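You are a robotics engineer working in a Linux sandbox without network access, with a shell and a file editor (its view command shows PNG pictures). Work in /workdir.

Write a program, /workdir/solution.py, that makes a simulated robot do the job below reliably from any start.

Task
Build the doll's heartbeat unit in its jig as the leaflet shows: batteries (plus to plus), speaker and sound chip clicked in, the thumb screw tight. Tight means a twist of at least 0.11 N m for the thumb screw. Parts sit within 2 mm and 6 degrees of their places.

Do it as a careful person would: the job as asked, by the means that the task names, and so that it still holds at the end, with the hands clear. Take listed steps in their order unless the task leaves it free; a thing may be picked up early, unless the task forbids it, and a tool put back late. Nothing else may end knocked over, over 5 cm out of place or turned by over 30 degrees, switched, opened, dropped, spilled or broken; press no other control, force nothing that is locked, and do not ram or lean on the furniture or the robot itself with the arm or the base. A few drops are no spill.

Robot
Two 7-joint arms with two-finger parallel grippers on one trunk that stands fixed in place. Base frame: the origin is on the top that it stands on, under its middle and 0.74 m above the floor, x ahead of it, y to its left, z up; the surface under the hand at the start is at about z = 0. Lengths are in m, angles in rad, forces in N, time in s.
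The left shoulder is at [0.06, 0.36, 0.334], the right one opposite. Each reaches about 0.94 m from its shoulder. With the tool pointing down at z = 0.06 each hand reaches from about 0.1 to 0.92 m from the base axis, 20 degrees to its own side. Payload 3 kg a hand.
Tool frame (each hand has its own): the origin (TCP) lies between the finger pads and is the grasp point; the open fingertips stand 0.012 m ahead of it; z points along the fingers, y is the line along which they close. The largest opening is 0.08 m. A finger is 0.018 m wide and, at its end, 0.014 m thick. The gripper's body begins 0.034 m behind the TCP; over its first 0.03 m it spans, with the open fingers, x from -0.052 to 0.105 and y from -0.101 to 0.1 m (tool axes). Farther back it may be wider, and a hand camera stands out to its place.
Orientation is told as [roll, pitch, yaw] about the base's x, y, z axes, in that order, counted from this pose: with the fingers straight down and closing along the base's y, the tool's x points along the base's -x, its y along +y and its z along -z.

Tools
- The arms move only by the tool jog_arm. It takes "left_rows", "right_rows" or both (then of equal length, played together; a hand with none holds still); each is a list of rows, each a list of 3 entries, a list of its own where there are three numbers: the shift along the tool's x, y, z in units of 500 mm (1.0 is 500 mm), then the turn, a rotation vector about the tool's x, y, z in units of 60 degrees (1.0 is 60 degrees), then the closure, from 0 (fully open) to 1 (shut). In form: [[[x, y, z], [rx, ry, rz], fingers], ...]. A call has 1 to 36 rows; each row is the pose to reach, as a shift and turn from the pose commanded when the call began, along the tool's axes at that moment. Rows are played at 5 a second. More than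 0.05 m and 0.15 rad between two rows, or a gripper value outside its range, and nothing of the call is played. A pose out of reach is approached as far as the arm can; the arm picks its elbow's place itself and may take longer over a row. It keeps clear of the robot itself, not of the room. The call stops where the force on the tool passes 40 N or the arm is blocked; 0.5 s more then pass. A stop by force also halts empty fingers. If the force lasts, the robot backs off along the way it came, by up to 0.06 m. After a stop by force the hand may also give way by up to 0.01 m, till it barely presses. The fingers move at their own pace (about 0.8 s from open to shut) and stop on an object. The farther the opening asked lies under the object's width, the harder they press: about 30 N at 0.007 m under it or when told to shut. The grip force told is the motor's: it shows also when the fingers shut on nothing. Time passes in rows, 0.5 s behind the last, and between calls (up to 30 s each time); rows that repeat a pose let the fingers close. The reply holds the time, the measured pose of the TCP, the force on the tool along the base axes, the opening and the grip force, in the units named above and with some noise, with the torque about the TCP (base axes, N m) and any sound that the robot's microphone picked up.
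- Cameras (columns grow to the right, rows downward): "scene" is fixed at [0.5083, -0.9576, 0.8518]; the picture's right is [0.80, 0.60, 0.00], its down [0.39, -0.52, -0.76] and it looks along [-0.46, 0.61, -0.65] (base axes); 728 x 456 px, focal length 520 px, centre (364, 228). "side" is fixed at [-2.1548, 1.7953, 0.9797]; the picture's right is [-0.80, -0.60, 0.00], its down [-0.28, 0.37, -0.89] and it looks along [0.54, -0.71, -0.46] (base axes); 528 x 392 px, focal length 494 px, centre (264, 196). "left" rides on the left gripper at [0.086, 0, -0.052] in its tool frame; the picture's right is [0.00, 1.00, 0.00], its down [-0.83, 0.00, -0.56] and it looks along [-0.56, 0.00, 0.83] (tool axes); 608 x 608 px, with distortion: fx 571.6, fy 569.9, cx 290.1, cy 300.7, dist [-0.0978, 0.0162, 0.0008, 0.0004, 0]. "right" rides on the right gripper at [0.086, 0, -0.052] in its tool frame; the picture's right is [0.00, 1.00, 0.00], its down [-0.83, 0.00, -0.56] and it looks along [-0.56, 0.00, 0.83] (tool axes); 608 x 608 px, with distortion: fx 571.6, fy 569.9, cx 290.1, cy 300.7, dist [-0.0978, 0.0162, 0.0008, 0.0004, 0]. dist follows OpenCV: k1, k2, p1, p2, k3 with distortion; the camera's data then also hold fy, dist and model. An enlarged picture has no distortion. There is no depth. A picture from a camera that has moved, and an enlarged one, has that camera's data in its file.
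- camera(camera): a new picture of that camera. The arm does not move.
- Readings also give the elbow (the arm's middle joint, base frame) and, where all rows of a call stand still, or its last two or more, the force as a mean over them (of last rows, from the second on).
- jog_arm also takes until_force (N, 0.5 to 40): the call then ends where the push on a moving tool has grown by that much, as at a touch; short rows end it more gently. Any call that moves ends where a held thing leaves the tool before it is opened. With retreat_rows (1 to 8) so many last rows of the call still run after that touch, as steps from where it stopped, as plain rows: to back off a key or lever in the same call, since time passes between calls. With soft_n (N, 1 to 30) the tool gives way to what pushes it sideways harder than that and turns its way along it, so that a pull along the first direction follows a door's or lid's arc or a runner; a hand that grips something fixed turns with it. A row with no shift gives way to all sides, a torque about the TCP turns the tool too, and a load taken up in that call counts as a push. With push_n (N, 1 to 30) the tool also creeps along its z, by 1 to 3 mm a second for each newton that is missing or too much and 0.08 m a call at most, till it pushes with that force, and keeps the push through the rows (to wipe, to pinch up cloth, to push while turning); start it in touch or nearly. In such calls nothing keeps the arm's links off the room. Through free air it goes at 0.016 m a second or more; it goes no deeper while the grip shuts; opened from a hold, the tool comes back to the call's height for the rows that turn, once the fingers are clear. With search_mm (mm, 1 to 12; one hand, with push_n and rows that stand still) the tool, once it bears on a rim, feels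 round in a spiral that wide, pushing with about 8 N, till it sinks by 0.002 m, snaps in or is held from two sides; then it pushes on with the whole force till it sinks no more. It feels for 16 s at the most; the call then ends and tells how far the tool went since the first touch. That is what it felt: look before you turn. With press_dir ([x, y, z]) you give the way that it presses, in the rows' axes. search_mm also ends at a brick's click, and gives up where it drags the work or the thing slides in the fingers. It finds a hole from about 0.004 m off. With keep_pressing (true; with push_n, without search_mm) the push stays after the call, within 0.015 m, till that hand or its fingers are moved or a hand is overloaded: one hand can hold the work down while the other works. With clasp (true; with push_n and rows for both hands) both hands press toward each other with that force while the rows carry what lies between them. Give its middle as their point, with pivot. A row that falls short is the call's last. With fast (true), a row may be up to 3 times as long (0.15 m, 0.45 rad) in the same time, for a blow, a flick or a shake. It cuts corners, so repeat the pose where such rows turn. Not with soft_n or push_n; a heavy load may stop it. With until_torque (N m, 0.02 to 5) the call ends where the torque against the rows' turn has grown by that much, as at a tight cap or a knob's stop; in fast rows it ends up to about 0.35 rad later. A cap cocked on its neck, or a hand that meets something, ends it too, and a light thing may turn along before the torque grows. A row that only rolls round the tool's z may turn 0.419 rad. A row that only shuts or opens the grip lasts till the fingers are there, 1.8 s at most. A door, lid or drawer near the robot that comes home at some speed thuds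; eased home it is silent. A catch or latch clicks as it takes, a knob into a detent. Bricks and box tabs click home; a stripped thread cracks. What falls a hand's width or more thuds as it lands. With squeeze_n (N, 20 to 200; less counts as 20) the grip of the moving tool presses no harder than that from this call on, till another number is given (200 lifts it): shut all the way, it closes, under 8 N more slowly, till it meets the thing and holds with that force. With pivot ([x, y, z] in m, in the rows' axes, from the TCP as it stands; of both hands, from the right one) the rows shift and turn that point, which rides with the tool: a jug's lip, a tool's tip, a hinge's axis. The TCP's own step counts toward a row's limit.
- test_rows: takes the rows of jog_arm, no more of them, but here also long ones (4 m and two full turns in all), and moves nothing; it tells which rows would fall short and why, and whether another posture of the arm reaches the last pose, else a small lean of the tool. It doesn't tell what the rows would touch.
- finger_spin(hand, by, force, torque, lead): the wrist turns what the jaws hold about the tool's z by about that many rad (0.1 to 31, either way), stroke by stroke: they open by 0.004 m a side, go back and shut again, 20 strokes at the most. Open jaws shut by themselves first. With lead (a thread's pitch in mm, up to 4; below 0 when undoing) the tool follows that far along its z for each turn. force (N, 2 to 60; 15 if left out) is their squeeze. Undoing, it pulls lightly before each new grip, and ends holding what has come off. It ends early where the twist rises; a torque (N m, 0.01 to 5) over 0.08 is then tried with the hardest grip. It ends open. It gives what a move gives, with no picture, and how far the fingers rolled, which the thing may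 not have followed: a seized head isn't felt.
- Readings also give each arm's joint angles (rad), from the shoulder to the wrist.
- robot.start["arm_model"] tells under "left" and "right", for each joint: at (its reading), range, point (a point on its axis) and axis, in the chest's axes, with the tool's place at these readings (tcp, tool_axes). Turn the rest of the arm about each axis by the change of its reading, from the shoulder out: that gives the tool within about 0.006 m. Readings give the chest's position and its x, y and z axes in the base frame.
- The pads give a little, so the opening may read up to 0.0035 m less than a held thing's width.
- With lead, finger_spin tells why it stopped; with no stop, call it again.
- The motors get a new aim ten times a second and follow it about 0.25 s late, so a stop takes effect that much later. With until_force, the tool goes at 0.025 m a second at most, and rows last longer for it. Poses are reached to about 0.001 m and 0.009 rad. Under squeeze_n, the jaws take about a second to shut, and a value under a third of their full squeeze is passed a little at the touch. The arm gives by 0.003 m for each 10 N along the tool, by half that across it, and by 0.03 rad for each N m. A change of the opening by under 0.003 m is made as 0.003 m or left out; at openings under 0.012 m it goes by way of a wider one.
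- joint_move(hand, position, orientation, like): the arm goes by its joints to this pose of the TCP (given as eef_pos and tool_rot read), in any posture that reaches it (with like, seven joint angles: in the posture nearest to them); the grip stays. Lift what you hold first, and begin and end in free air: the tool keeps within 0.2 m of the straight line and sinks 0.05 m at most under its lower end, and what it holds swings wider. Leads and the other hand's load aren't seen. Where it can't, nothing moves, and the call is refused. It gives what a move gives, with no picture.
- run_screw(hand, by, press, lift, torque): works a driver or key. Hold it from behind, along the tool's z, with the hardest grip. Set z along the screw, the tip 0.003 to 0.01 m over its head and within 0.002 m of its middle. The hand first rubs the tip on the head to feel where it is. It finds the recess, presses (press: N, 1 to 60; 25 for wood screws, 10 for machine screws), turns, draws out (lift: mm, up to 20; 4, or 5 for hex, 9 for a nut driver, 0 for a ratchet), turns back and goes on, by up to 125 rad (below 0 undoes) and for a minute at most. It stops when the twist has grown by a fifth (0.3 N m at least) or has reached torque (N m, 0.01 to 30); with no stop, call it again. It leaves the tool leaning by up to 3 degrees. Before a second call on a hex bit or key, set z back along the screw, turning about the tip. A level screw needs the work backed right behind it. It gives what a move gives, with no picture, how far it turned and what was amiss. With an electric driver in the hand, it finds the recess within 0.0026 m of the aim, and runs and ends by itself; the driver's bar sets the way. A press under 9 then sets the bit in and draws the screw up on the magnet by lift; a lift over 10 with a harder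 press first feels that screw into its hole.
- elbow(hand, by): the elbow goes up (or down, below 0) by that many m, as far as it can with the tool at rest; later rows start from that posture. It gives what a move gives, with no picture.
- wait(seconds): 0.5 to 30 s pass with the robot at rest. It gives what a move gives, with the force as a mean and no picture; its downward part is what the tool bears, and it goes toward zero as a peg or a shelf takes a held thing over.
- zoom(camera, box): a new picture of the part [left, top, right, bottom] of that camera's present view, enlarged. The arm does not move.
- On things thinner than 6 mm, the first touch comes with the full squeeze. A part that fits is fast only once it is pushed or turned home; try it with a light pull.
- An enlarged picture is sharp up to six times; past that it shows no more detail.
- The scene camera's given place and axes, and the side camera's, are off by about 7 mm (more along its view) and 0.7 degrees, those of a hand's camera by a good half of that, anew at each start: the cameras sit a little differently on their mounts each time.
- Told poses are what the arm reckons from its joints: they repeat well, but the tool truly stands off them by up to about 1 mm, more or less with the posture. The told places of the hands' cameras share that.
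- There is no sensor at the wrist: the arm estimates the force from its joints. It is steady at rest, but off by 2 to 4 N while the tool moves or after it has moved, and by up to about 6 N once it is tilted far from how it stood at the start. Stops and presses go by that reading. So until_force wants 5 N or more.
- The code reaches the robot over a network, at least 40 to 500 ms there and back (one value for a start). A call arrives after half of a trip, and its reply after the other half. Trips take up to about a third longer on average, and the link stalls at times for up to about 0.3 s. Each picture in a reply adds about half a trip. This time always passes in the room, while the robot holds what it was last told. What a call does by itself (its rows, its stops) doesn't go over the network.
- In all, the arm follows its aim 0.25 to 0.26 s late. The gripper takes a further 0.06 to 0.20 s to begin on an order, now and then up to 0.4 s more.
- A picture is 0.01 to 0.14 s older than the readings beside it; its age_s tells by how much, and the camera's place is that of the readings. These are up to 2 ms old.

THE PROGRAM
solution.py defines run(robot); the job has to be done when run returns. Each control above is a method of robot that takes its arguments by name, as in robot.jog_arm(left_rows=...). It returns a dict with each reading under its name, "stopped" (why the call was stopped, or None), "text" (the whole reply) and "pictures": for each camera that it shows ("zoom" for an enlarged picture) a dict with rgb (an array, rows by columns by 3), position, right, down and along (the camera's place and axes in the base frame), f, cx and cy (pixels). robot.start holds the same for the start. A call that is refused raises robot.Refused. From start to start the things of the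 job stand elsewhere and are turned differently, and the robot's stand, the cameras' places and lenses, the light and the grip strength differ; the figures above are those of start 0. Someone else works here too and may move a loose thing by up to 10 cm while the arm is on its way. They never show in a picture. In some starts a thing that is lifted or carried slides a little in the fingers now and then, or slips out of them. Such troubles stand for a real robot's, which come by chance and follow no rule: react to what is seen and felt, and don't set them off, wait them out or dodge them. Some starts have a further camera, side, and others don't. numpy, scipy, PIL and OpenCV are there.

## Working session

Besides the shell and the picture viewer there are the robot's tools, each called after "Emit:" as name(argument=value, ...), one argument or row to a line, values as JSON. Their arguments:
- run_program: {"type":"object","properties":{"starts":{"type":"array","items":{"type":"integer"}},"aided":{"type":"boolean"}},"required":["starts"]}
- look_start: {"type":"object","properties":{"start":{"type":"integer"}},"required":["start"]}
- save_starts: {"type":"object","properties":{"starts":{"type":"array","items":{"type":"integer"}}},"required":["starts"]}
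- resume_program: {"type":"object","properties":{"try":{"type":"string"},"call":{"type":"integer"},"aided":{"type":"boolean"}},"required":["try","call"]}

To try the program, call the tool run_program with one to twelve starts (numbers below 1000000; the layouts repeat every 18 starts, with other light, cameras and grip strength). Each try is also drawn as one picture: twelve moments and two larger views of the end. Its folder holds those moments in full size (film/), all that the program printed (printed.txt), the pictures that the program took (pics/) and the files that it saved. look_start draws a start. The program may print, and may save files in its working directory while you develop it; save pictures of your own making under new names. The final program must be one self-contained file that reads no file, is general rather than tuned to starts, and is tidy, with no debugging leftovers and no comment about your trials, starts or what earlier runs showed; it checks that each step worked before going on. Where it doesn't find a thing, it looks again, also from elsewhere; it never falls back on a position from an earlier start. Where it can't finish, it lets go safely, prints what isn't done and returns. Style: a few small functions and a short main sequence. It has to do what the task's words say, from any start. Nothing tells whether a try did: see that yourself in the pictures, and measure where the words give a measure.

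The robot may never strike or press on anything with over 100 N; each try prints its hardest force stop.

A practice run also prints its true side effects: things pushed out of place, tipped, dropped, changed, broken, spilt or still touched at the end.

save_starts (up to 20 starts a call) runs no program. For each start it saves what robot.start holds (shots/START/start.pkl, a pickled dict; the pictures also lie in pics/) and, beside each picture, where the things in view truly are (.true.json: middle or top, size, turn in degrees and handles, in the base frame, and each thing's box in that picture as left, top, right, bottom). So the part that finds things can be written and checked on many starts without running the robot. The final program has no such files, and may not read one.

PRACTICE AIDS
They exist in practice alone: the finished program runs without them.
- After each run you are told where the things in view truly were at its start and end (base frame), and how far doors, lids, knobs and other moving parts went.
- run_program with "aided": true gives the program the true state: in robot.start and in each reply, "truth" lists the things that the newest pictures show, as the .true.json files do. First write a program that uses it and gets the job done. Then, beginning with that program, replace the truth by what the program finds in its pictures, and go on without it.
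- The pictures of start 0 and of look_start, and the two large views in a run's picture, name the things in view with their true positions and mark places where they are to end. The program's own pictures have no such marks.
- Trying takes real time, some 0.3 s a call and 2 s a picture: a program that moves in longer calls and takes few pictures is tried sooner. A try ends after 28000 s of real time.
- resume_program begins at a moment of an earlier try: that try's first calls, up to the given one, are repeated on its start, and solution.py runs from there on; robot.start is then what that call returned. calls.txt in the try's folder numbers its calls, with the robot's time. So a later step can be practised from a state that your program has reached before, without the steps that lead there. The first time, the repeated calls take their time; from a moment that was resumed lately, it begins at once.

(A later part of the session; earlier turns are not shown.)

```bash
cd /workdir/src; cat p1_head.py p2_shapes.py p3_view.py
```

```text
"""Builds the doll's heartbeat unit in its jig, guided by the hand cameras.

Lengths are in mm and angles in degrees. A pose is a 4 x 4 matrix. In a part's own
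frame z is up and, once it is built in, y runs along the case toward the battery bay.
"""
import copy
from dataclasses import dataclass, replace
from itertools import product

import cv2
import numpy as np
from numpy.linalg import inv, norm
from scipy.spatial.transform import Rotation


class Trouble(Exception):
    """A step did not work out."""


# ---------------------------------------------------------------- poses

def pose(x=0.0, y=0.0, z=0.0, roll=0.0, pitch=0.0, yaw=0.0):
    matrix = np.eye(4)
    matrix[:3, :3] = Rotation.from_euler('xyz', [roll, pitch, yaw], degrees=True).as_matrix()
    matrix[:3, 3] = x, y, z
    return matrix


def poses(rows):
    """One pose for each row of x, y, z, roll, pitch and yaw."""
    matrices = np.tile(np.eye(4), (len(rows), 1, 1))
    matrices[:, :3, :3] = Rotation.from_euler('xyz', rows[:, 3:], degrees=True).as_matrix()
    matrices[:, :3, 3] = rows[:, :3]
    return matrices


def numbers(matrix):
    """The x, y, z, roll, pitch and yaw of a pose."""
    return np.r_[matrix[:3, 3], Rotation.from_matrix(matrix[:3, :3]).as_euler('xyz', degrees=True)]


def apply(matrix, points):
    return points @ np.swapaxes(matrix[..., :3, :3], -1, -2) + matrix[..., None, :3, 3]


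def turn_between(a, b):
    """The rotation vector from pose a to pose b, in a's axes (rad)."""
    return Rotation.from_matrix(a[:3, :3].T @ b[:3, :3]).as_rotvec()


def blend(a, b, share):
    between = a + (b - a) * share
    between[:3, :3] = a[:3, :3] @ Rotation.from_rotvec(turn_between(a, b) * share).as_matrix()
    return between


def steps(a, b, longest):
    """Poses along the straight way from a to b, short enough for rows."""
    count = int(np.ceil(max(1, norm((b - a)[:3, 3]) / longest, norm(turn_between(a, b)) / 0.14)))
    return [blend(a, b, (k + 1) / count) for k in range(count)]


def wrap(angle):
    return (angle + 180) % 360 - 180


def at_height(matrix, z):
    return pose(z=z - matrix[2, 3]) @ matrix


DOWN = pose(pitch=180)      # the tool with its fingers straight down
FINGERTIP = 12.4            # how far the fingers reach beyond the TCP
HIGH = 370                  # the TCP's height for long swings
CLEAR = 75                  # the TCP's height at which the empty fingers pass over all parts

# ---------------------------------------------------------------- shapes

class Shape:
    """What a thing looks like: points on its edges and spots of known colour.

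    An edge row holds a point, the edge's direction, the normal of its face and how far that
    face may be turned toward the eye (little for the outline of a round side).
    A spot row holds a point, the normal of its face and the number of a colour.
    """

    def __init__(self, edges=(), spots=()):
        self.edges, self.spots = np.reshape(edges, (-1, 10)), np.reshape(spots, (-1, 7))

    def __add__(self, other):
        return Shape(np.r_[self.edges, other.edges], np.r_[self.spots, other.spots])

    def at(self, *args, **kwargs):
        return self.moved(pose(*args, **kwargs))

    def moved(self, matrix):
        e, s, turn = self.edges, self.spots, matrix[:3, :3].T
        return Shape(np.c_[apply(matrix, e[:, :3]), e[:, 3:6] @ turn, e[:, 6:9] @ turn, e[:, 9]],
                     np.c_[apply(matrix, s[:, :3]), s[:, 3:6] @ turn, s[:, 6]])


def join(shapes):
    return sum(shapes, Shape())


def line(a, b, normal=(0, 0, 1), facing=1.0):
    a, b = np.array(a, float), np.array(b, float)
    shares = np.linspace(0.12, 0.88, int(np.clip(norm(b - a) / 2, 2, 14)))
    return Shape([[*(a + (b - a) * s), *(b - a) / norm(b - a), *normal, facing] for s in shares])


def spots(colour, xs, ys, z=0):
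    return Shape(spots=[[x, y, z, 0, 0, 1, COLOURS.index(colour)] for x in xs for y in ys])


def rectangle(hx, hy, z=0, colour=None):
    corners = [(-hx, -hy, z), (hx, -hy, z), (hx, hy, z), (-hx, hy, z)]
    shape = join(line(corners[k - 1], corners[k]) for k in range(4))
    return shape + spots(colour, [-0.7 * hx, 0, 0.7 * hx], [-0.7 * hy, 0.7 * hy], z) if colour else shape


def box(hx, hy, bottom, top, colour):
    hz = (top - bottom) / 2
    faces = join((rectangle(hx, hy, hz, colour).at(roll=a) + rectangle(hx, hz, hy, colour).at(roll=a + 90)
                  + rectangle(hz, hy, hx, colour).at(pitch=a + 90)) for a in (0, 180))
    return faces.at(z=bottom + hz)


def around(shape, count):
    return join(shape.at(yaw=yaw) for yaw in np.arange(count) * 360 / count)


def circle(r, z=0, normal=(0, 0, 1)):
    return around(Shape([r, 0, z, 0, 1, 0, *normal, 1]), int(np.clip(3 * r, 12, 36)))


def rim(r, z, up):
    return circle(r, z, (0, 0, up)) + circle(r, z, (1, 0, 0))


def tube(r, bottom, top, colour):
    outline = around(line((r, 0, bottom), (r, 0, top), (1, 0, 0), facing=0.1), 64)
    side = spots(colour, np.array([-0.3, 0, 0.3]) * (top - bottom), [0], r).at(z=(top + bottom) / 2, pitch=90)
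    return outline + around(side, 12)


def mirrored(shape):
    """The shape in all four quadrants."""
    return join(shape.moved(np.diag([sx, sy, 1, 1.0])) for sx, sy in product((1, -1), repeat=2))


COLOURS = ['dark', 'black', 'grey', 'cream', 'pink', 'red', 'orange', 'gold', 'green', 'blue']

JIG_SHAPE = (rectangle(44.8, 89.8, 7.3) + spots('cream', [-39], range(-36, 37, 6), 8) + mirrored(
    circle(3.7, 9.6).at(38, 82) + spots('dark', [10, 24], [10, 35, 60, 80], 8)
    + line((0, 68.65, 11.7), (30, 68.65, 11.7)) + line((0, 73.25, 11.7), (34, 73.25, 11.7))
    + line((30, 23, 11.7), (30, 68, 11.7)) + line((34.6, 23, 11.7), (34.6, 73, 11.7))))

CASE_SHAPE = (rectangle(29.3, 67.9, 4) + rectangle(25.75, 64.3, 9.2) + rectangle(23.1, 61.65, 9.2)
              + join(circle(3.4, 10.5).at(x, y) for x, y in product((-15.5, 15.5), (-55, -13)))
              + circle(4.8, 28) + circle(1.95, 28) + spots('cream', [-24.4, 24.4], range(-60, 61, 20), 9.2)
              + join(spots('red', [x - 2.5, x, x + 2.5], [16.65], 4) + spots('red', [x], [14.15, 19.15], 4)
                     for x in (-10.25, 14.9)))

LID_SHAPE = (box(29.3, 67.8, 0.3, 27.6, 'pink') + circle(2.4, 27.7) + spots('red', [-4, 4], [28, 34, 40], 28))

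BOARD_SHAPE = (rectangle(20, 26, 1.6) + circle(1.9, 1.6).at(-15.5, 21) + circle(1.9, 1.6).at(-15.5, -21)
               + (circle(11.3, 7.3) + circle(13.8, 7.3) + around(spots('dark', [12.5], [0], 7.3), 8)).at(2, 9.5)
               + (rectangle(11.85, 5.7, 5.6) + rectangle(9.3, 3.4, 5.6)).at(2, -15.4)
               + spots('green', [-18, 18], [-14, -7, 0, 14], 1.6) + spots('green', [-8, 12], [-24, 24.5], 1.6))

BATTERY_SHAPE = (tube(7.1, -24.5, 8, 'blue') + tube(7.1, 8, 23.5, 'orange') + circle(7.1, 8, (1, 0, 0))
                 + rim(7, -25, -1) + rim(7, 24, 1)).at(z=7, roll=90)

SPEAKER_SHAPE = (tube(11, 1, 13, 'black') + circle(10.9, 0.8, (1, 0, 0)) + circle(10.9, 13, (1, 0, 0)) + circle(9.9, 14.3)
                 + around(spots('dark', [10.4], [0], 14) + spots('grey', [5], [0], 14), 8))

CHIP_SHAPE = box(10.9, 5.7, 6, 14.6, 'red')
CHIP_SHAPE.edges = CHIP_SHAPE.edges[CHIP_SHAPE.edges[:, 2] > 6.1]     # its holder hides the lower edge

SCREW_SHAPE = (tube(9.7, 9.6, 17.5, 'gold') + circle(9.6, 9.6, (1, 0, 0)) + circle(9.4, 17.9)
               + around(spots('gold', [3, 7], [0], 18), 6))


def fingers(width):
    """What the hand's camera sees of the fingers, in the tool's frame."""
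    pad = (line((8.78, 9.5, -6), (8.78, 9.5, 8), (1, 0, 0)) + line((8.1, 0, 10.3), (8.1, 13, 10.3), (1, 0, 0))
           + spots('black', [-8.5, -3, 3], [2, 8], 8.8).at(pitch=90)).at(y=width / 2)
    return pad + pad.moved(np.diag([1, -1, 1, 1.0]))


# ---------------------------------------------------------------- parts

@dataclass(frozen=True, eq=False)
class Part:
    name: str
    shape: Shape
    colour: str                 # its main colour
    size: tuple                 # half its width, half its length, its height
    symmetry: int = 360         # the least turn about z that changes nothing; 0 if it is round
    host: 'Part' = None         # what it goes into
    seat: np.ndarray = None     # its place in the host's frame
    grasp: np.ndarray = None    # the tool's place in its own frame, before pointing down
    width: float = 0            # its width between the fingers
    entered: float = 0          # the height over its seat under which it is past the rim
    clicks: bool = False

    def corners(self, place):
        x, y, z = self.size
        return apply(place, np.array(list(product((-x, x), (-y, y), (0, z)))))

    def in_jig(self):
        return self.host.in_jig() @ self.seat if self.host else np.eye(4)


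JIG = Part('jig', JIG_SHAPE, 'dark', (45, 90, 12))
CASE = Part('case', CASE_SHAPE, 'cream', (29.3, 68, 28), 360, JIG, pose(z=8), pose(z=28), 9.6, 1.8)
CASE_BY_SIDES = replace(CASE, grasp=pose(z=13.4, yaw=90), width=58.6)
BATTERIES = [Part(name, BATTERY_SHAPE, 'blue', (7, 25, 14), 360, CASE, pose(12.5 * side, 33.4, 4),
                  pose(2.5 * side, 0, 14), 50, 11, True) for name, side in (('first battery', 1), ('second battery', -1))]
BOARD = Part('board', BOARD_SHAPE, 'green', (20, 26, 7.3), 360, CASE, pose(0, -34, 10.5),
             pose(2, 8.5, 14.8, yaw=90), 27.6, 1.5)
CHIP = Part('sound chip', CHIP_SHAPE, 'red', (11, 6, 15), 180, BOARD, pose(2, -15.4, 2), pose(z=17, yaw=90), 22, 2.4, True)
SPEAKER = Part('speaker', SPEAKER_SHAPE, 'black', (11, 11, 14), 0, BOARD, pose(2, 9.5, 2.3), pose(z=16, yaw=90), 22, 3, True)
LID = Part('lid', LID_SHAPE, 'pink', (29.4, 68, 28), 360, CASE, pose(z=4), pose(z=21, yaw=90), 58.8, 2.5)
SCREW = Part('thumb screw', SCREW_SHAPE, 'gold', (10, 10, 18), 0, LID, pose(z=21), pose(z=20, yaw=90), 19.4, 4.7)


# ---------------------------------------------------------------- seeing

def camera_pose(picture):
    matrix = pose(*np.multiply(picture['position'], 1000))
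    axes = np.transpose([picture['right'], picture['down'], picture['along']])
    matrix[:3, :3] = Rotation.from_matrix(axes).as_matrix()
    return matrix


def colour_maps(rgb, grey):
    """For each of COLOURS, where the picture has it; grey is the colour of the bench."""
    hue, sat, val = cv2.split(cv2.cvtColor(cv2.GaussianBlur(rgb, (0, 0), 0.7) / np.float32(grey), cv2.COLOR_RGB2HSV))
    reddish = (hue > 325) | (hue < 15)
    maps = dict(dark=(val < 0.82) & (sat < 0.3), black=(val < 0.55) & (sat < 0.4),
                grey=(val > 0.55) & (sat < 0.25), cream=(val > 1.25) & (sat < 0.2),
                pink=reddish & (sat > 0.09) & (sat < 0.48), red=reddish & (sat > 0.42),
                orange=(hue > 15) & (hue < 33) & (sat > 0.64),
                gold=((hue > 39.5) & (sat > 0.45) | (hue > 32) & (sat > 0.66)) & (hue < 62),
                green=(hue > 90) & (hue < 165) & (sat > 0.16), blue=(hue > 205) & (hue < 245) & (sat > 0.25))
    return np.array([maps[name] for name in COLOURS])


class View:
    """A picture of a hand's camera, freed of distortion, and where it was taken."""

    def __init__(self, picture, hand):
        self.hand, self.tool, self.width = hand, hand.tool, hand.width
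        self.focus = np.array([picture['f'], picture.get('fy', picture['f'])])
        self.centre = np.array([picture['cx'], picture['cy']]) - 0.5
        lens = np.array([[self.focus[0], 0, self.centre[0]], [0, self.focus[1], self.centre[1]], [0, 0, 1]])
        maps = cv2.initUndistortRectifyMap(lens, np.array(picture.get('dist', [0.0] * 5), float), None, lens,
                                           picture['rgb'].shape[1::-1], cv2.CV_32FC1)
        self.rgb = cv2.remap(picture['rgb'], *maps, cv2.INTER_CUBIC).astype(np.float32)
        if hand.grey is None:
            hand.grey = np.median(self.rgb.reshape(-1, 3), axis=0)
        self.colours = colour_maps(self.rgb, hand.grey)
        self.light = np.sqrt(np.maximum(self.rgb, 0) + 4)
        smooth = cv2.GaussianBlur(self.light, (0, 0), 1)
        slope = np.gradient(smooth, axis=1) + 1j * np.gradient(smooth, axis=0)
        self.grain = (slope ** 2).sum(2) / ((abs(slope) ** 2).sum(2) + 0.1)
        self.clear = np.pad(np.ones(np.subtract(self.rgb.shape[:2], 8), np.uint8), 4)

    @property
    def camera(self):
        return self.tool @ self.hand.mount

    def pixels(self, points):
        """Where points, given in the camera's frame, lie in the picture."""
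        return points[..., :2] / np.maximum(points[..., 2:], 1) * self.focus + self.centre

    def without(self, *bodies):
        """The same view, blind where these bodies (their corners in the base frame) are."""
        view = copy.copy(self)
        view.clear = self.clear.copy()
        for corners in bodies:
            cv2.fillConvexPoly(view.clear, cv2.convexHull(np.int32(self.pixels(apply(inv(self.camera), corners)))), 0)
        return view

    def without_fingers(self):
        finger = np.array([(x, self.width / 2 + y, z) for x in (-10, 10)
                           for y, z in ((-0.5, 11), (14, 11), (-0.5, -25), (26, -25))])
        return self.without(apply(self.tool, finger), apply(self.tool, finger * [1, -1, 1]))

    def on_level(self, pixels, z):
        """The points at height z that these pixels show."""
        camera = self.camera
        rays = np.c_[(pixels - self.centre) / self.focus, np.ones(len(pixels))] @ camera[:3, :3].T
        return camera[:3, 3] + rays * (z - camera[2, 3]) / rays[:, 2:]

    def index(self, pixels):
        u, v = np.moveaxis(np.rint(pixels).astype(int), -1, 0)
        return v.clip(0, len(self.clear) - 1), u.clip(0, self.clear.shape[1] - 1)

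    def sees(self, points):
        return self.clear[self.index(self.pixels(apply(inv(self.camera), points)))] > 0

    def project(self, rows, normals, place):
        """Pixels of a shape's rows at one or many places before the camera, and how they face it."""
        points = apply(place, rows[:, :3])
        eye = inv(place)[..., None, :3, 3] - rows[:, :3]
        return points, (eye * normals).sum(-1) / norm(eye, axis=-1)

    def edge_pixels(self, edges, place):
        """Pixels and unit normals of edge points, and which of them face the camera."""
        points, facing = self.project(edges, edges[:, 6:9], place)
        pixels = self.pixels(points)
        along = self.pixels(apply(place, edges[:, :3] + 0.1 * edges[:, 3:6])) - pixels
        across = along[..., ::-1] * [-1, 1] / (norm(along, axis=-1, keepdims=True) + 1e-9)
        return pixels, across, (facing > 0) & (facing <= edges[:, 9])

    def likeness(self, shape, places, blur):
        """How well the picture shows the shape at each of many places before the camera, 0 to 1."""
        grain = cv2.GaussianBlur(np.float32(np.dstack([self.grain.real, self.grain.imag])), (0, 0), blur)
        pixels, across, shown = self.edge_pixels(shape.edges, places)
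        at = self.index(pixels)
        doubled = np.stack([across[..., 0] ** 2 - across[..., 1] ** 2, 2 * across.prod(-1)], -1)
        agree = np.tanh((grain[at] * doubled).sum(-1) * (1 + blur))
        score = (np.where(self.clear[at], agree, 0.3) * shown).sum(1) / np.maximum(shown.sum(1), 1)
        points, facing = self.project(shape.spots, shape.spots[:, 3:6], places)
        at, shown = self.index(self.pixels(points)), facing > 0.25
        agree = np.where(self.clear[at], self.colours[(shape.spots[:, 6].astype(int), *at)], 0.3)
        return (score + (agree * shown).sum(1) / np.maximum(shown.sum(1), 1)) / 2

    def shows(self, shape, where):
        """The likeness of what is not hidden of a shape at one pose in the base frame."""
        edges, spots = (rows[self.sees(apply(where, rows[:, :3]))] for rows in (shape.edges, shape.spots))
        return self.likeness(Shape(edges, spots), inv(self.camera) @ where[None], 1)[0]

    def nearest_edges(self, pixels, across, reach):
        """Looks across each edge point for the picture's edge; gives its offset and strength."""
        smooth = cv2.GaussianBlur(self.light, (0, 0), max(0.8, reach / 5))
        steps = np.arange(-reach - 1, reach + 1.01, 0.25)
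        samples = pixels[:, None] + across[:, None] * steps[:, None]
        profile = sum(cv2.remap(smooth, np.float32(samples + across[:, None, ::-1] * [shift, -shift]), None,
                                cv2.INTER_LINEAR) for shift in (-1.5, 0, 1.5)) / 3
        slope, steps = norm(profile[:, 8:] - profile[:, :-8], axis=2), steps[4:-4]
        best = (slope * np.exp(-0.5 * (steps / reach) ** 2)).argmax(1).clip(1, len(steps) - 2)
        before, peak, after = (slope[np.arange(len(best)), best + k] for k in (-1, 0, 1))
        offset = steps[best] + 0.125 * np.clip((before - after) / (before - 2 * peak + after - 1e-9), -2, 2)
        return offset, np.where((peak > before) | (best > 1), peak, 0) * (best < len(steps) - 2)


def fit_edges(sights, slack, reaches, values):
    """Finds the numbers that bring shapes onto the edges in pictures.

    A sight is a view, a shape, and a function from the numbers to the shape's place before
    the camera. slack is how far each number is expected to stray from 0.
    Gives the numbers and the share of the edge points that were found again.
    """
    for reach in reaches:
        matches, count = [], 0
        for view, shape, place in sights:
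            pixels, across, shown = view.edge_pixels(shape.edges, place(values))
            shown &= view.clear[view.index(pixels)] > 0
            if shown.any():
                offset, strength = view.nearest_edges(pixels[shown], across[shown], reach)
                found = np.flatnonzero(shown)[strength > 0.15]
                target = (pixels[found] * across[found]).sum(1) + offset[strength > 0.15]
                matches.append((view, place, shape.edges[found, :3], across[found], target))
                count += shown.sum()

        def misses(trial):
            return np.concatenate([(view.pixels(apply(place(trial), points)) * across).sum(1) - target
                                   for view, place, points, across, target in matches] + [[]])

        for _ in range(3):
            miss = misses(values)
            weight = 1 / (1 + (miss / (reach / 4)) ** 2) * 60 / max(count, 60) / (reach / 4) ** 2
            slopes = np.transpose([(misses(values + 1e-3 * d) - miss) * 1e3 for d in np.diag(slack)])
            step = np.linalg.solve(slopes.T * weight @ slopes + np.eye(len(slack)),
                                   slopes.T @ (weight * miss) + values / slack)
            values = values - step * slack
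    return values, (abs(misses(values)) < 1).sum() / max(count, 20)


def search(views, shape, guesses, spread):
    """Climbs from many guesses of a shape's pose to the one that the pictures bear out best."""
    def scores(places, blur):
        return np.concatenate([np.mean([view.likeness(shape, inv(view.camera) @ chunk, blur) for view in views], 0)
                               for chunk in np.array_split(places, len(places) // 3000 + 1)])

    random, some = np.random.default_rng(0), guesses[::len(guesses) // 40 + 1]
    shown = np.any([view.edge_pixels(shape.edges, inv(view.camera) @ some)[2] for view in views], axis=(0, 1))
    shape = Shape(shape.edges[shown][::shown.sum() // 200 + 1], shape.spots)
    blur = max(spread[:3]) * views[0].focus[0] / np.median((inv(views[0].camera) @ some)[:, 2, 3]) / 2
    for scale in (1, 0.6, 0.35, 0.2, 0.12):
        if len(guesses) < 500:
            jitter = poses(random.normal(size=(1000, 6)) * spread * scale)
            guesses = np.r_[guesses, guesses[np.arange(1000) % len(guesses)] @ jitter]
        guesses = guesses[np.argsort(-scores(guesses, max(blur * scale, 1)))[:40]]
    return guesses[0], scores(guesses[:1], 1)[0]


def measure(views, part, guess, slack, least=0.5):
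    """The exact pose of a part that lies within about slack of a guess."""
    slack = np.array(slack, float) * [1, 1, 1, 1, 1, part.symmetry > 0] + 1e-3
    start, _ = search(views, part.shape, guess[None], slack)
    offset = numbers(inv(guess) @ start)
    sights = [(view, part.shape, lambda d, view=view: inv(view.camera) @ guess @ pose(*d)) for view in views]
    values, share = fit_edges(sights, slack, (4, 3, 2, 2), offset)
    found = guess @ pose(*values)
    if views[-1].shows(part.shape, found) < least:
        raise Trouble(f'the {part.name} is not where it should be')
    return found


def scan(view, part):
    """The pose that looks most like the part in a picture taken from above, or None."""
    step, least = (3, 0.05) if part.size[1] < 30 else (6, 0.4)
    stride = int(step * view.focus[0] / view.camera[2, 3])
    near = cv2.blur(np.float32(view.colours[COLOURS.index(part.colour)] * view.clear), (5 * stride, 5 * stride))
    pixels = np.argwhere(near[::stride, ::stride] > least)[:, ::-1] * stride
    if not len(pixels):
        return None
    rows = [[x, y, 5, 0, 0, yaw] for x, y, _ in view.on_level(pixels, 5 + part.size[2])
            for yaw in range(0, part.symmetry or 1, 12)]
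    return search([view], part.shape, poses(np.array(rows)), np.array([step] * 3 + [0, 0, 8 * (part.symmetry > 0)]))[0]


def spot(views, part):
    """Where the pictures from above agree best that the part lies, and how alike it looks there."""
    best = None, 0
    for guess in [scan(view, part) for view in views]:
        showing = [] if guess is None else [view for view in views if view.sees(guess[:3, 3])]
        if len(showing) > 1:
            found = search(showing, part.shape, guess[None], np.array([3, 3, 6, 0, 0, 3 * (part.symmetry > 0)]))
            best = max(best, found, key=lambda pair: pair[1])
    return best
```

```bash
cd /workdir/src; cat p4_hand.py p5_main.py hook.py build
```

```text
# ---------------------------------------------------------------- arms

class Hand:
    """One arm with its gripper and camera."""

    def __init__(self, robot, name):
        self.robot, self.name = robot, name
        self.side = 1 if name == 'right' else -1
        self.shoulder = np.array([60.0, -360.0 * self.side])
        self.rest = pose(300, -680 * self.side, HIGH, yaw=-30 * self.side) @ DOWN
        self.clicked, self.grey = False, None
        self.read(robot.start)
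        self.aim, self.opening = self.tool.copy(), 80.0
        self.mount = inv(self.tool) @ camera_pose(robot.start['pictures'][name])

    def read(self, reply):
        self.tool = pose(*np.multiply(reply[self.name + '_eef_pos'], 1000),
                         *np.degrees(reply[self.name + '_tool_rot'])) @ DOWN
        self.width = reply[self.name + '_grip_width'] * 1000
        self.stopped = reply.get('stopped') or ''
        self.clicked |= 'heard: snap' in reply.get('text', '')

    def bearing(self, goal):
        x, y = goal[:2, 3] - self.shoulder
        return np.degrees(np.arctan2(y, x))

    def twist(self, goal):
        """How far the wrist is from the middle of its range at this pose."""
        return wrap(numbers(goal @ DOWN)[5] - self.bearing(goal) - 45 * self.side)

    def strain(self, goal):
        """Little for an easy pose; more near the arm's limits, or with the camera far out by the leaflet."""
        distance = norm(goal[:2, 3] - self.shoulder)
        twist, outreach = abs(self.twist(goal)), (goal @ self.mount)[0, 3]
        return max(320 - distance, distance - 760, 10 * (twist - 150), twist / 50) + max(outreach - 420, 0)

    def play(self, path, **options):
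        """Plays a list of poses and keeps track of the pose that the arm aims at."""
        closure = float(np.clip(1 - self.opening / 80, 0, 1))
        for first in range(0, len(path), 36):
            rows = [[((inv(self.aim) @ p)[:3, 3] / 500).tolist(),
                     (turn_between(self.aim, p) * 3 / np.pi).tolist(), closure] for p in path[first:first + 36]]
            self.read(self.robot.jog_arm(**{self.name + '_rows': rows}, **options))
            if self.stopped:
                self.aim = at_height(self.aim, self.tool[2, 3]) if 'line' in self.stopped else self.tool.copy()
                return
            self.aim = path[first:first + 36][-1]

    def move(self, *goals):
        """Goes through free air along straight lines, and learns from how far off it ends."""
        self.play([p for a, b in zip((self.aim,) + goals, goals) for p in steps(a, b, 35)] + [goals[-1]])
        if self.stopped or norm((self.tool - self.aim)[:3, 3]) > 4:
            self.aim = self.tool.copy()
            raise Trouble(f'the {self.name} arm did not get through')
        self.aim = blend(self.aim, self.tool, 0.4)

    def travel(self, goal, z=0):
        """Goes up to z, round the shoulder and down to a pose, turning the wrist the way that it can go."""
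        start, end = at_height(self.aim, max(z, self.aim[2, 3])), at_height(goal, max(z, goal[2, 3]))
        sweep, turn = self.bearing(end) - self.bearing(start), self.twist(end) - self.twist(start)

        def swept(tool, share):
            return pose(*self.shoulder, yaw=sweep * share) @ pose(*-self.shoulder) @ tool @ pose(yaw=-turn * share)

        shares = np.linspace(0, 1, 2 + int(max(abs(sweep) / 15, abs(turn) / 90)))
        self.move(*[blend(swept(start, share), swept(end, share - 1), share) for share in shares], goal)

    def swing(self, goal):
        """Goes by the joints to a high pose, with the elbow up."""
        x, y, z, *angles = numbers(goal @ DOWN)
        shoulder, wrist = np.radians([self.side * self.bearing(goal), -self.side * self.twist(goal) - 45])
        self.read(self.robot.joint_move(hand=self.name, position=[x / 1000, y / 1000, z / 1000],
                                        orientation=np.radians(angles).tolist(),
                                        like=[shoulder, 0, 0, 2.3, 0, 0.9, wrist]))
        self.aim = self.tool.copy()
        if self.stopped:
            raise Trouble(f'the {self.name} arm did not get through')

    def lower(self, z, force=6, step=2):
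        """Goes straight down to a height or until it feels a push; gives how far above it it is."""
        self.play(steps(self.aim, at_height(self.aim, z), step), until_force=force)
        return self.tool[2, 3] - z

    def feel(self):
        """Feels round with a light push until what the hand holds sinks in."""
        self.play([self.aim] * 2, push_n=8, search_mm=2)
        self.aim = self.tool.copy()

    def rise(self, z):
        self.move(at_height(self.aim, max(z, self.aim[2, 3])))

    def grip(self, opening):
        self.opening = opening
        self.play([self.aim])

    def spin(self, by, torque):
        """Turns the thumb screw stroke by stroke; tells whether the twist reached the torque."""
        self.read(self.robot.finger_spin(hand=self.name, by=by, lead=0.7, torque=torque))
        self.aim, self.opening = self.tool.copy(), self.width
        return 'rose to the torque' in self.stopped

    def picture(self):
        return View(self.robot.camera(camera=self.name)['pictures'][self.name], self)

    def look(self):
        return self.picture().without_fingers()

    def look_across(self, goal, z):
        """A picture from height z over a pose, with the hand turned a quarter turn from it."""
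        self.travel(min((at_height(goal, z) @ pose(yaw=yaw) for yaw in (90, -90)), key=self.strain), z)
        return self.look()


# ---------------------------------------------------------------- the bench

class Bench:
    """The two hands, of which one at a time is over the work, and what is known of the work."""

    def __init__(self, robot):
        self.right, self.left = self.hands = Hand(robot, 'right'), Hand(robot, 'left')
        self.hand, self.jig = self.left, None
        self.views, self.built = [], []

    def call(self, hand):
        """Brings a hand over the work, in a fresh posture; the other one makes room first."""
        self.hand.rise(HIGH)
        if self.hand is not hand:
            self.hand.swing(self.hand.rest)
        self.hand = hand
        hand.swing(pose(330, -80, HIGH, yaw=90 * hand.side) @ DOWN)

    def survey(self, x, z):
        """Takes a row of overlapping pictures from straight above."""
        self.right.opening = 80
        self.call(self.right)
        self.views = []
        for y in -120, 40, 160, -280, -440:
            self.right.swing(pose(x, y, z, roll=180, yaw=180) @ inv(self.right.mount))
            self.views.append(self.right.look())

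    def find(self, part):
        """Roughly where a part lies; takes new pictures, also from elsewhere, if the last ones do not show it."""
        twins = [other.corners(self.jig @ other.in_jig()) for other in self.built if other.shape is part.shape]
        for station in None, (290, 460), (350, 420), (250, 400):
            if station:
                self.survey(*station)
            found, likeness = spot([view.without(*twins) for view in self.views], part)
            if likeness > 0.62:
                return found
        raise Trouble(f'the {part.name} is nowhere to be seen')


def calibrate(bench, hand):
    """Finds how a camera sits on its hand, from its own fingers and the jig seen from all sides."""
    bench.call(hand)
    hand.opening, views = 44, [hand.picture()]
    for z, yaw in (100, 0), (100, 170), (100, 90), (170, 90):
        hand.travel(bench.jig @ pose(z=z, yaw=yaw * hand.side) @ DOWN)
        views.append(hand.picture())
    views, last, pads = views[1:], views[-1], fingers(hand.width)
    hand.mount = inv(search([last], pads, last.tool[None], np.array([5, 3, 4, 0, 0, 0]))[0]) @ last.camera
    jig = at_height(search(views[::-1], JIG.shape, bench.jig[None], np.array([6, 6, 1, 0, 0, 1]))[0], 0)
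    sights = [(view, pads, lambda d: inv(hand.mount @ pose(*d[6:]))) for view in views]
    sights += [(view.without_fingers(), JIG.shape,
                lambda d, view=view: inv(view.camera @ pose(*d[6:])) @ jig @ pose(*d[:6])) for view in views]
    slack = np.array([3, 3, 0.7, 0.05, 0.05, 1, 2, 2, 2, 0.5, 0.5, 0.5])
    values, share = fit_edges(sights, slack, (8, 6, 4, 3, 2, 2), np.zeros(12))
    hand.mount, bench.jig = hand.mount @ pose(*values[6:]), jig @ pose(*values[:6])
    return share > 0.7


def prepare(bench):
    bench.right.rise(HIGH)
    bench.jig = at_height(bench.find(JIG), 0)
    for hand in bench.hands:
        if not any(calibrate(bench, hand) for _ in range(3)):
            raise Trouble(f'the {hand.name} camera does not make out the jig')


# ---------------------------------------------------------------- one part

def choose(bench, part, place):
    """Calls the hand that best reaches both a part and its seat; gives the way to hold the part."""
    seat = bench.jig @ part.in_jig()
    ways = [(hand, place @ pose(yaw=turn), part.grasp @ pose(yaw=flip) @ DOWN) for hand in bench.hands
            for turn in range(0, 360, part.symmetry or 30) for flip in (0, 180)]

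    def cost(way):
        hand, turned, grasp = way
        return (hand.strain(turned @ grasp) + hand.strain(seat @ grasp) + 10 * (hand is not bench.hand)
                + 3 * norm(turn_between(turned, seat)))

    hand, place, grasp = min(ways, key=cost)
    if hand is not bench.hand or hand.aim[2, 3] > 250:
        bench.call(hand)
    return hand, place, grasp


def look_at_seat(hand, seat, grasp):
    """Two pictures of a seat from different sides, the last as the hand will come to it."""
    hand.opening = 80
    first = hand.look_across(seat @ grasp, 100)
    hand.travel(at_height(seat @ grasp, CLEAR))
    return [first, hand.look()]


def measure_seat(bench, part, grasp):
    covers = [other.corners(bench.jig @ other.in_jig()) for other in bench.built
              if other.in_jig()[2, 3] > part.host.in_jig()[2, 3]]
    views = [view.without(*covers) for view in look_at_seat(bench.hand, bench.jig @ part.in_jig(), grasp)]
    return measure(views, part.host, bench.jig @ part.host.in_jig(), [1, 1, 0.5, 0.1, 0.1, 1]) @ part.seat


def take(hand, part, place, grasp, tilt):
    """Closes in on a part, grips it and gives its pose in the hand."""
    hand.opening = part.width + 12
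    views = [hand.look_across(place @ grasp, (place @ grasp)[2, 3] + 85)]
    place = measure(views, part, place, [5, 5, 5, tilt, tilt, 5])
    hand.travel(pose(z=24) @ place @ grasp, (place @ grasp)[2, 3] + 70)
    place = measure(views + [hand.look()], part, place, [1.5, 1.5, 1.5, tilt, tilt, 1.5])
    hand.move(pose(z=20) @ place @ grasp)
    if hand.lower((place @ grasp)[2, 3], step=3) > 3:
        raise Trouble(f'the fingers do not get round the {part.name}')
    hand.grip(0)
    if abs(hand.width + 1.3 - part.width) > 2:
        raise Trouble(f'the fingers missed the {part.name}')
    shift = numbers(inv(hand.tool) @ place @ grasp)
    return pose(shift[0], 0, shift[2]) @ inv(grasp)


def check_hold(hand, part, held):
    """The part's pose in the hand, after what it may have slid."""
    view = hand.look()
    seen = measure([view], part, view.tool @ held @ pose(z=-2), [0.1, 0.1, 3, 0.3, 0.3, 0.3], 0.4)
    return pose(z=(inv(view.tool) @ seen - held)[2, 3]) @ held


def put(hand, part, held, seat):
    """Carries a part over and lowers it into its seat, feeling for the way in if it stays on the rim."""
    for dx, dy in (0, 0), (0, 0), (0.7, 0), (-0.7, 0), (0, 0.7), (0, -0.7):
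        over = at_height(pose(dx, dy) @ seat, 50) @ inv(held)
        hand.travel(over, over[2, 3])
        held = check_hold(hand, part, held)
        hand.move(pose(z=-4) @ over)
        home = (seat @ inv(held))[2, 3]
        hand.lower(home - 1.5, step=1.5)
        if part is CASE or 'left the tool' in hand.stopped:     # its post gives too little hold to feel with
            return
        if part.entered < hand.tool[2, 3] - home < 8:
            hand.feel()
        if hand.tool[2, 3] - home < part.entered:
            return
    raise Trouble(f'the {part.name} does not go into its seat')


def let_go(hand):
    hand.grip(hand.width + 10)
    hand.rise(CLEAR)


def press(hand, part, seat, grasp):
    """Pushes a part home with the shut fingertips, a little harder each time, until it clicks."""
    top = seat[2, 3] + part.size[2] + FINGERTIP
    over = seat @ grasp
    over[:3, 3] = seat[0, 3], seat[1, 3], top + 15
    hand.grip(0)
    hand.move(over)
    for force in 12, 20, 28, 34:
        hand.lower(top - 20, force, 1)
        if hand.clicked:
            break
    hand.rise(CLEAR)


def tighten(hand):
    if not any(hand.spin(15, 0.15) for _ in range(4)):
        raise Trouble('the thumb screw does not get tight')
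    hand.spin(3, 0.18)


def check_home(hand, part, seat, grasp):
    off = numbers(inv(seat) @ measure(look_at_seat(hand, seat, grasp), part, seat, [1.5, 1.5, 2, 2, 2, 2]))
    if norm(off[:2]) > 1.8 or off[2] > 1.3 or norm(off[3:]) > 4:
        raise Trouble(f'the {part.name} is not home')


def build_in(bench, part):
    seat = None
    for attempt in range(8):
        place = bench.find(part)
        bench.views = [view.without(part.corners(place)) for view in bench.views]
        on_seat = seat is not None and norm((place - seat)[:2, 3]) < 80
        way = CASE_BY_SIDES if part is CASE and on_seat else part
        try:
            hand, place, grasp = choose(bench, way, place)
            if not on_seat:
                seat = measure_seat(bench, part, grasp)
            held = take(hand, way, place, grasp, 3 if attempt else 0.3)
            hand.clicked = False
            put(hand, way, held, seat)
            if part is SCREW:
                tighten(hand)
            let_go(hand)
            if part.clicks:
                press(hand, part, seat, grasp)
            check_home(hand, part, seat, grasp)
            bench.built.append(part)
            return
        except Trouble:
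            let_go(bench.hand)
            bench.views = []
    raise Trouble(f'the {part.name} would not go in')


def run(robot):
    bench = Bench(robot)
    parts = [CASE, *BATTERIES, BOARD, CHIP, SPEAKER, LID, SCREW]
    try:
        prepare(bench)
        for part in parts:
            build_in(bench, part)
    except (Trouble, robot.Refused) as trouble:
        print(f'Stopped, as {trouble}. Not built in:', ', '.join(p.name for p in parts if p not in bench.built))
    bench.hand.rise(200)


# ================= DEV HOOK
import pickle, time, traceback
np.set_printoptions(precision=1, suppress=True, linewidth=250)
OUT = open('out.txt', 'w'); NOW = dict(t=0, n=0, truth=None, depth=0); PICS = []; DUMP = []
def log(*a): print('%4.0f %3d' % (NOW['t'], NOW['n']), *a, file=OUT, flush=True)
def short(x):
    if isinstance(x, np.ndarray) and x.shape == (4, 4):
        return str(numbers(x @ DOWN if x[2, 2] < 0 else x)).replace('  ', ' ').replace('  ', ' ')
    if isinstance(x, (Part, Hand)): return x.name
    if isinstance(x, (View, Bench)): return ''
    if isinstance(x, (tuple, list)): return ' '.join(short(y) for y in x)
    if isinstance(x, float): return '%.1f' % x
    return str(x)
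class Spy:
    def __init__(self, robot): self.r = robot; self.start = robot.start; self.Refused = robot.Refused
    def __getattr__(self, name):
        def f(**k):
            try: r = getattr(self.r, name)(**k)
            except self.Refused as e: log('REFUSED', name, e); raise
            NOW['t'] = r.get('time', NOW['t']); NOW['n'] += 1
            if r.get('truth'): NOW['truth'] = r['truth']
            t = r.get('text', '')
            if 'heard' in t: log('   HEARD', t[t.index('heard'):][:60].split('\n')[0])
            st = r.get('stopped')
            if st and 'line' not in st and 'sank' not in st and 'rose to' not in st: log('   STOP', name, st[:150])
            if 'short' in t or 'reach' in t: log('   SHORT', [x for x in t.split('\n') if 'short' in x or 'reach' in x], r.get('left_joint angles'), r.get('right_joint angles'))
            if name == 'camera': NOW['pic'] = r['pictures'][k['camera']]
            return r
        return f
def tr(part):
    key = part.name.split()[-1]
    return ' '.join('(%.0f %.0f %.0f-%.0f y%.0f t%.0f)' % (t['centre'][0] * 1e3, t['centre'][1] * 1e3, t['foot_top_z'][0] * 1e3, t['foot_top_z'][1] * 1e3, wrap(t['yaw'] + 90), t['tilt'])
                    for t in NOW['truth'] or [] if key in t['name'])
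def spy(owner, name, show):
    f = getattr(owner, name) if owner else globals()[name]
    def g(*a, **k):
        try: r = f(*a, **k)
        except Trouble as e:
            if not getattr(e, 'told', 0): log('TROUBLE in', name, e, *[tr(x) for x in a if isinstance(x, Part)]); e.told = 1
            raise
        s = show(r, *a, **k)
        if s: log(name, s)
        return r
    setattr(owner, name, g) if owner else globals().__setitem__(name, g)
_view = View.__init__
def view_init(self, picture, hand):
    _view(self, picture, hand); self.n = NOW['n']
    DUMP.append(dict(n=self.n, hand=hand.name, tool=hand.tool.copy(), mount=hand.mount.copy(), w=hand.width, grey=hand.grey, truth=NOW['truth']))
View.__init__ = view_init
def lk(views, part, T): return ' '.join('%.2f' % v.shows(part.shape, T) for v in views)
def m_show(r, views, part, guess, *a, **k):
    DUMP.append(dict(measure=part.name, views=[v.n for v in views], guess=guess, found=r, args=a))
    return '%s %s d%s L %s %s' % (part.name, short(r), short(inv(guess) @ r), lk(views, part, r), tr(part))
spy(None, 'measure', m_show)
spy(Bench, 'find', lambda r, b, part, *a: '%s %s %s' % (part.name, short(r), tr(part)))
spy(None, 'calibrate', lambda r, b, h: '%s %s %s' % (h.name, r, short(b.jig)))
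spy(None, 'choose', lambda r, b, part, *a: '---- %s %s' % (part.name, short(r)))
spy(None, 'take', lambda r, h, part, place, grasp, *a: 'w %.1f %s' % (h.width, short(r @ grasp)))
spy(None, 'check_hold', lambda r, h, part, held: 'slid %.1f w %.1f' % ((r - held)[2, 3], h.width))
spy(Hand, 'lower', lambda r, h, z, *a, **k: '%.1f %s at %s %s e%s' % (r, a, short(h.tool), 'touch' * bool(h.stopped), (h.tool - h.aim)[:2, 3]))
spy(Hand, 'spin', lambda r, h, *a: '%s %s %s' % (r, a, short(h.tool)))
spy(Hand, 'move', lambda r, h, *g: 'off ' + str((h.tool - g[-1])[:3, 3]) if norm((g[-1] - h.tool)[:3, 3]) > 1.5 else '')
spy(None, 'spot', lambda r, v, part: '%s %.2f' % (part.name, r[1]) if v else '')
spy(Hand, 'feel', lambda r, h: short(h.tool) + h.stopped[28:60])
for _n in ('put', 'tighten', 'prepare', 'check_home'): spy(None, _n, lambda *a, **k: '')
spy(None, 'build_in', lambda r, b, part: 'DONE ' + part.name)
_run = run
def run(robot):
    try: _run(Spy(robot))
    except Exception: log(traceback.format_exc()); raise
    finally:
        log('END cpu %.0f' % time.process_time()); pickle.dump(DUMP, open('dump.pkl', 'wb'))
#!/bin/bash
cd /workdir/src; cat p1_head.py p2_shapes.py p3_view.py p4_hand.py p5_main.py $@ > ../solution.py; python -m py_compile ../solution.py && wc -l ../solution.py
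```

```bash
cd /workdir; cat dev/s dev/o src/show.py; ls runs | tail -12; dev/s 022 200 30
```

```text
#!/bin/bash
# summary of a batch
cd /workdir/runs; b=${1:-$(ls -d * | tail -1 | cut -c1-3)}
for d in ${b}_*; do echo "== $d: done $(grep -c 'DONE' $d/out.txt) feel $(grep -c ' feel ' $d/out.txt) $(tail -1 $d/out.txt)"; egrep 'TROUBLE|STOP|SHORT|REFUSED|Error' $d/out.txt | sed 's/; the commanded.*//; s/jog_arm stopped in//; s/TROUBLE in //' | cut -c1-${2:-150} | head -${3:-10}; done
#!/bin/bash
cd /workdir/runs; d=${1:-$(ls -d * | tail -1)}; echo $d; cut -c1-${2:-330} $d/out.txt
from off import *
import json
from PIL import Image
PARTS={p.name:p for p in [JIG,CASE,*BATTERIES,BOARD,CHIP,SPEAKER,LID,SCREW]}
def loadrun(d):
    d='/workdir/runs/'+d; D=pickle.load(open(d+'/dump.pkl','rb'))
    V=[x for x in D if 'n' in x]; P=sorted(glob.glob(d+'/pics/*.png'),key=lambda p:int(os.path.basename(p).split('_')[0]))
    P=[p for p in P if not os.path.basename(p).startswith('000')]
    for x,p in zip(V,P): x['file']=p
    return {x['n']:x for x in V},[x for x in D if 'measure' in x]
def view(x,mount=None):
    j=json.load(open(x['file'][:-4]+'.json')); j['rgb']=np.array(Image.open(x['file']).convert('RGB'))
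    h=types.SimpleNamespace(mount=x['mount'] if mount is None else mount,grey=x['grey'],tool=x['tool'],width=x['w'])
    return View(j,h).without_fingers()
if __name__=='__main__':
    ims=[]
    for a in sys.argv[1:]:
        if 'start' in a: V,M=loadrun(a); continue
        n=int(a); v=view(V[n]); im=None
        for m in M:
            if n in m['views'] and m['found'] is not None: im=draw(v,PARTS[m['measure']].shape,m['found'],im)
        if im is None: im=v.rgb.clip(0,255).astype(np.uint8)
        cv2.putText(im,a,(5,25),0,.8,(255,255,0),2); ims.append(im)
    mont(ims,'/tmp/a.png',min(3,len(ims)) if len(ims)!=4 else 2)
019_start9
020_start1
020_start2
020_start39
020_start9
021_start39
022_start1
022_start2
022_start3
022_start39
022_start7
022_start9
== 022_start1: done 8 feel 1  672 269 END cpu 56
 380 182 check_home the speaker is not home (293 -84 21-35 y-19 t0)
== 022_start2: done 8 feel 0  662 258 END cpu 56
 422 196    STOP  row 6 (right hand): the held thing left the tool
 422 196 move the right arm did not get through
== 022_start3: done 7 feel 3 1169 507 END cpu 106
 125  58 check_home the case is not home (291 -60 8-40 y0 t4)
 451 205    STOP  row 4 (left hand): the held thing left the tool
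 451 205 move the left arm did not get through
 617 272 move the right arm did not get through
 662 296    STOP  row 4 (right hand): the held thing left the tool
 662 296 move the right arm did not get through
 885 354 measure the thumb screw is not where it should be (290 -60 33-51 y-11 t0)
 921 374 measure the thumb screw is not where it should be (290 -60 33-51 y-11 t0)
 962 396 measure the thumb screw is not where it should be (290 -60 33-51 y-11 t0)
1004 418 measure the thumb screw is not where it should be (290 -60 33-51 y-11 t0)
1046 440 measure the thumb screw is not where it should be (290 -60 33-51 y-11 t0)
1084 460 measure the thumb screw is not where it should be (290 -60 33-51 y-11 t0)
1124 482 measure the thumb screw is not where it should be (290 -60 33-51 y-11 t0)
1165 504 measure the thumb screw is not where it should be (290 -60 33-51 y-11 t0)
1168 506 build_in the thumb screw would not go in (290 -60 33-51 y-11 t0)
== 022_start39: done 8 feel 1  577 233 END cpu 50
== 022_start7: done 5 feel 0  676 324 END cpu 70
 375 166 take the fingers do not get round the speaker (215 -83 0-14 y5 t0)
 423 189 take the fingers do not get round the speaker (215 -83 0-14 y5 t0)
 465 211 take the fingers do not get round the speaker (215 -83 0-14 y5 t0)
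 506 233 take the fingers do not get round the speaker (215 -83 0-14 y5 t0)
 548 255 take the fingers do not get round the speaker (215 -83 0-14 y5 t0)
 589 277 take the fingers do not get round the speaker (215 -83 0-14 y5 t0)
 631 299 take the fingers do not get round the speaker (215 -83 0-14 y5 t0)
 672 321 take the fingers do not get round the speaker (215 -83 0-14 y5 t0)
 674 323 build_in the speaker would not go in (215 -83 0-14 y5 t0)
== 022_start9: done 5 feel 3  643 322 END cpu 61
 117  58 check_home the case is not home (341 -210 8-40 y0 t4)
 443 222 check_home the speaker is not home (341 -234 21-35 y25 t0)
 491 247 take the fingers missed the speaker (341 -234 21-35 y24 t1)
 538 272 take the fingers missed the speaker (341 -234 21-35 y24 t1)
 611 304 move the left arm did not get through
 642 321 REFUSED joint_move it found no way there; nothing moved
```

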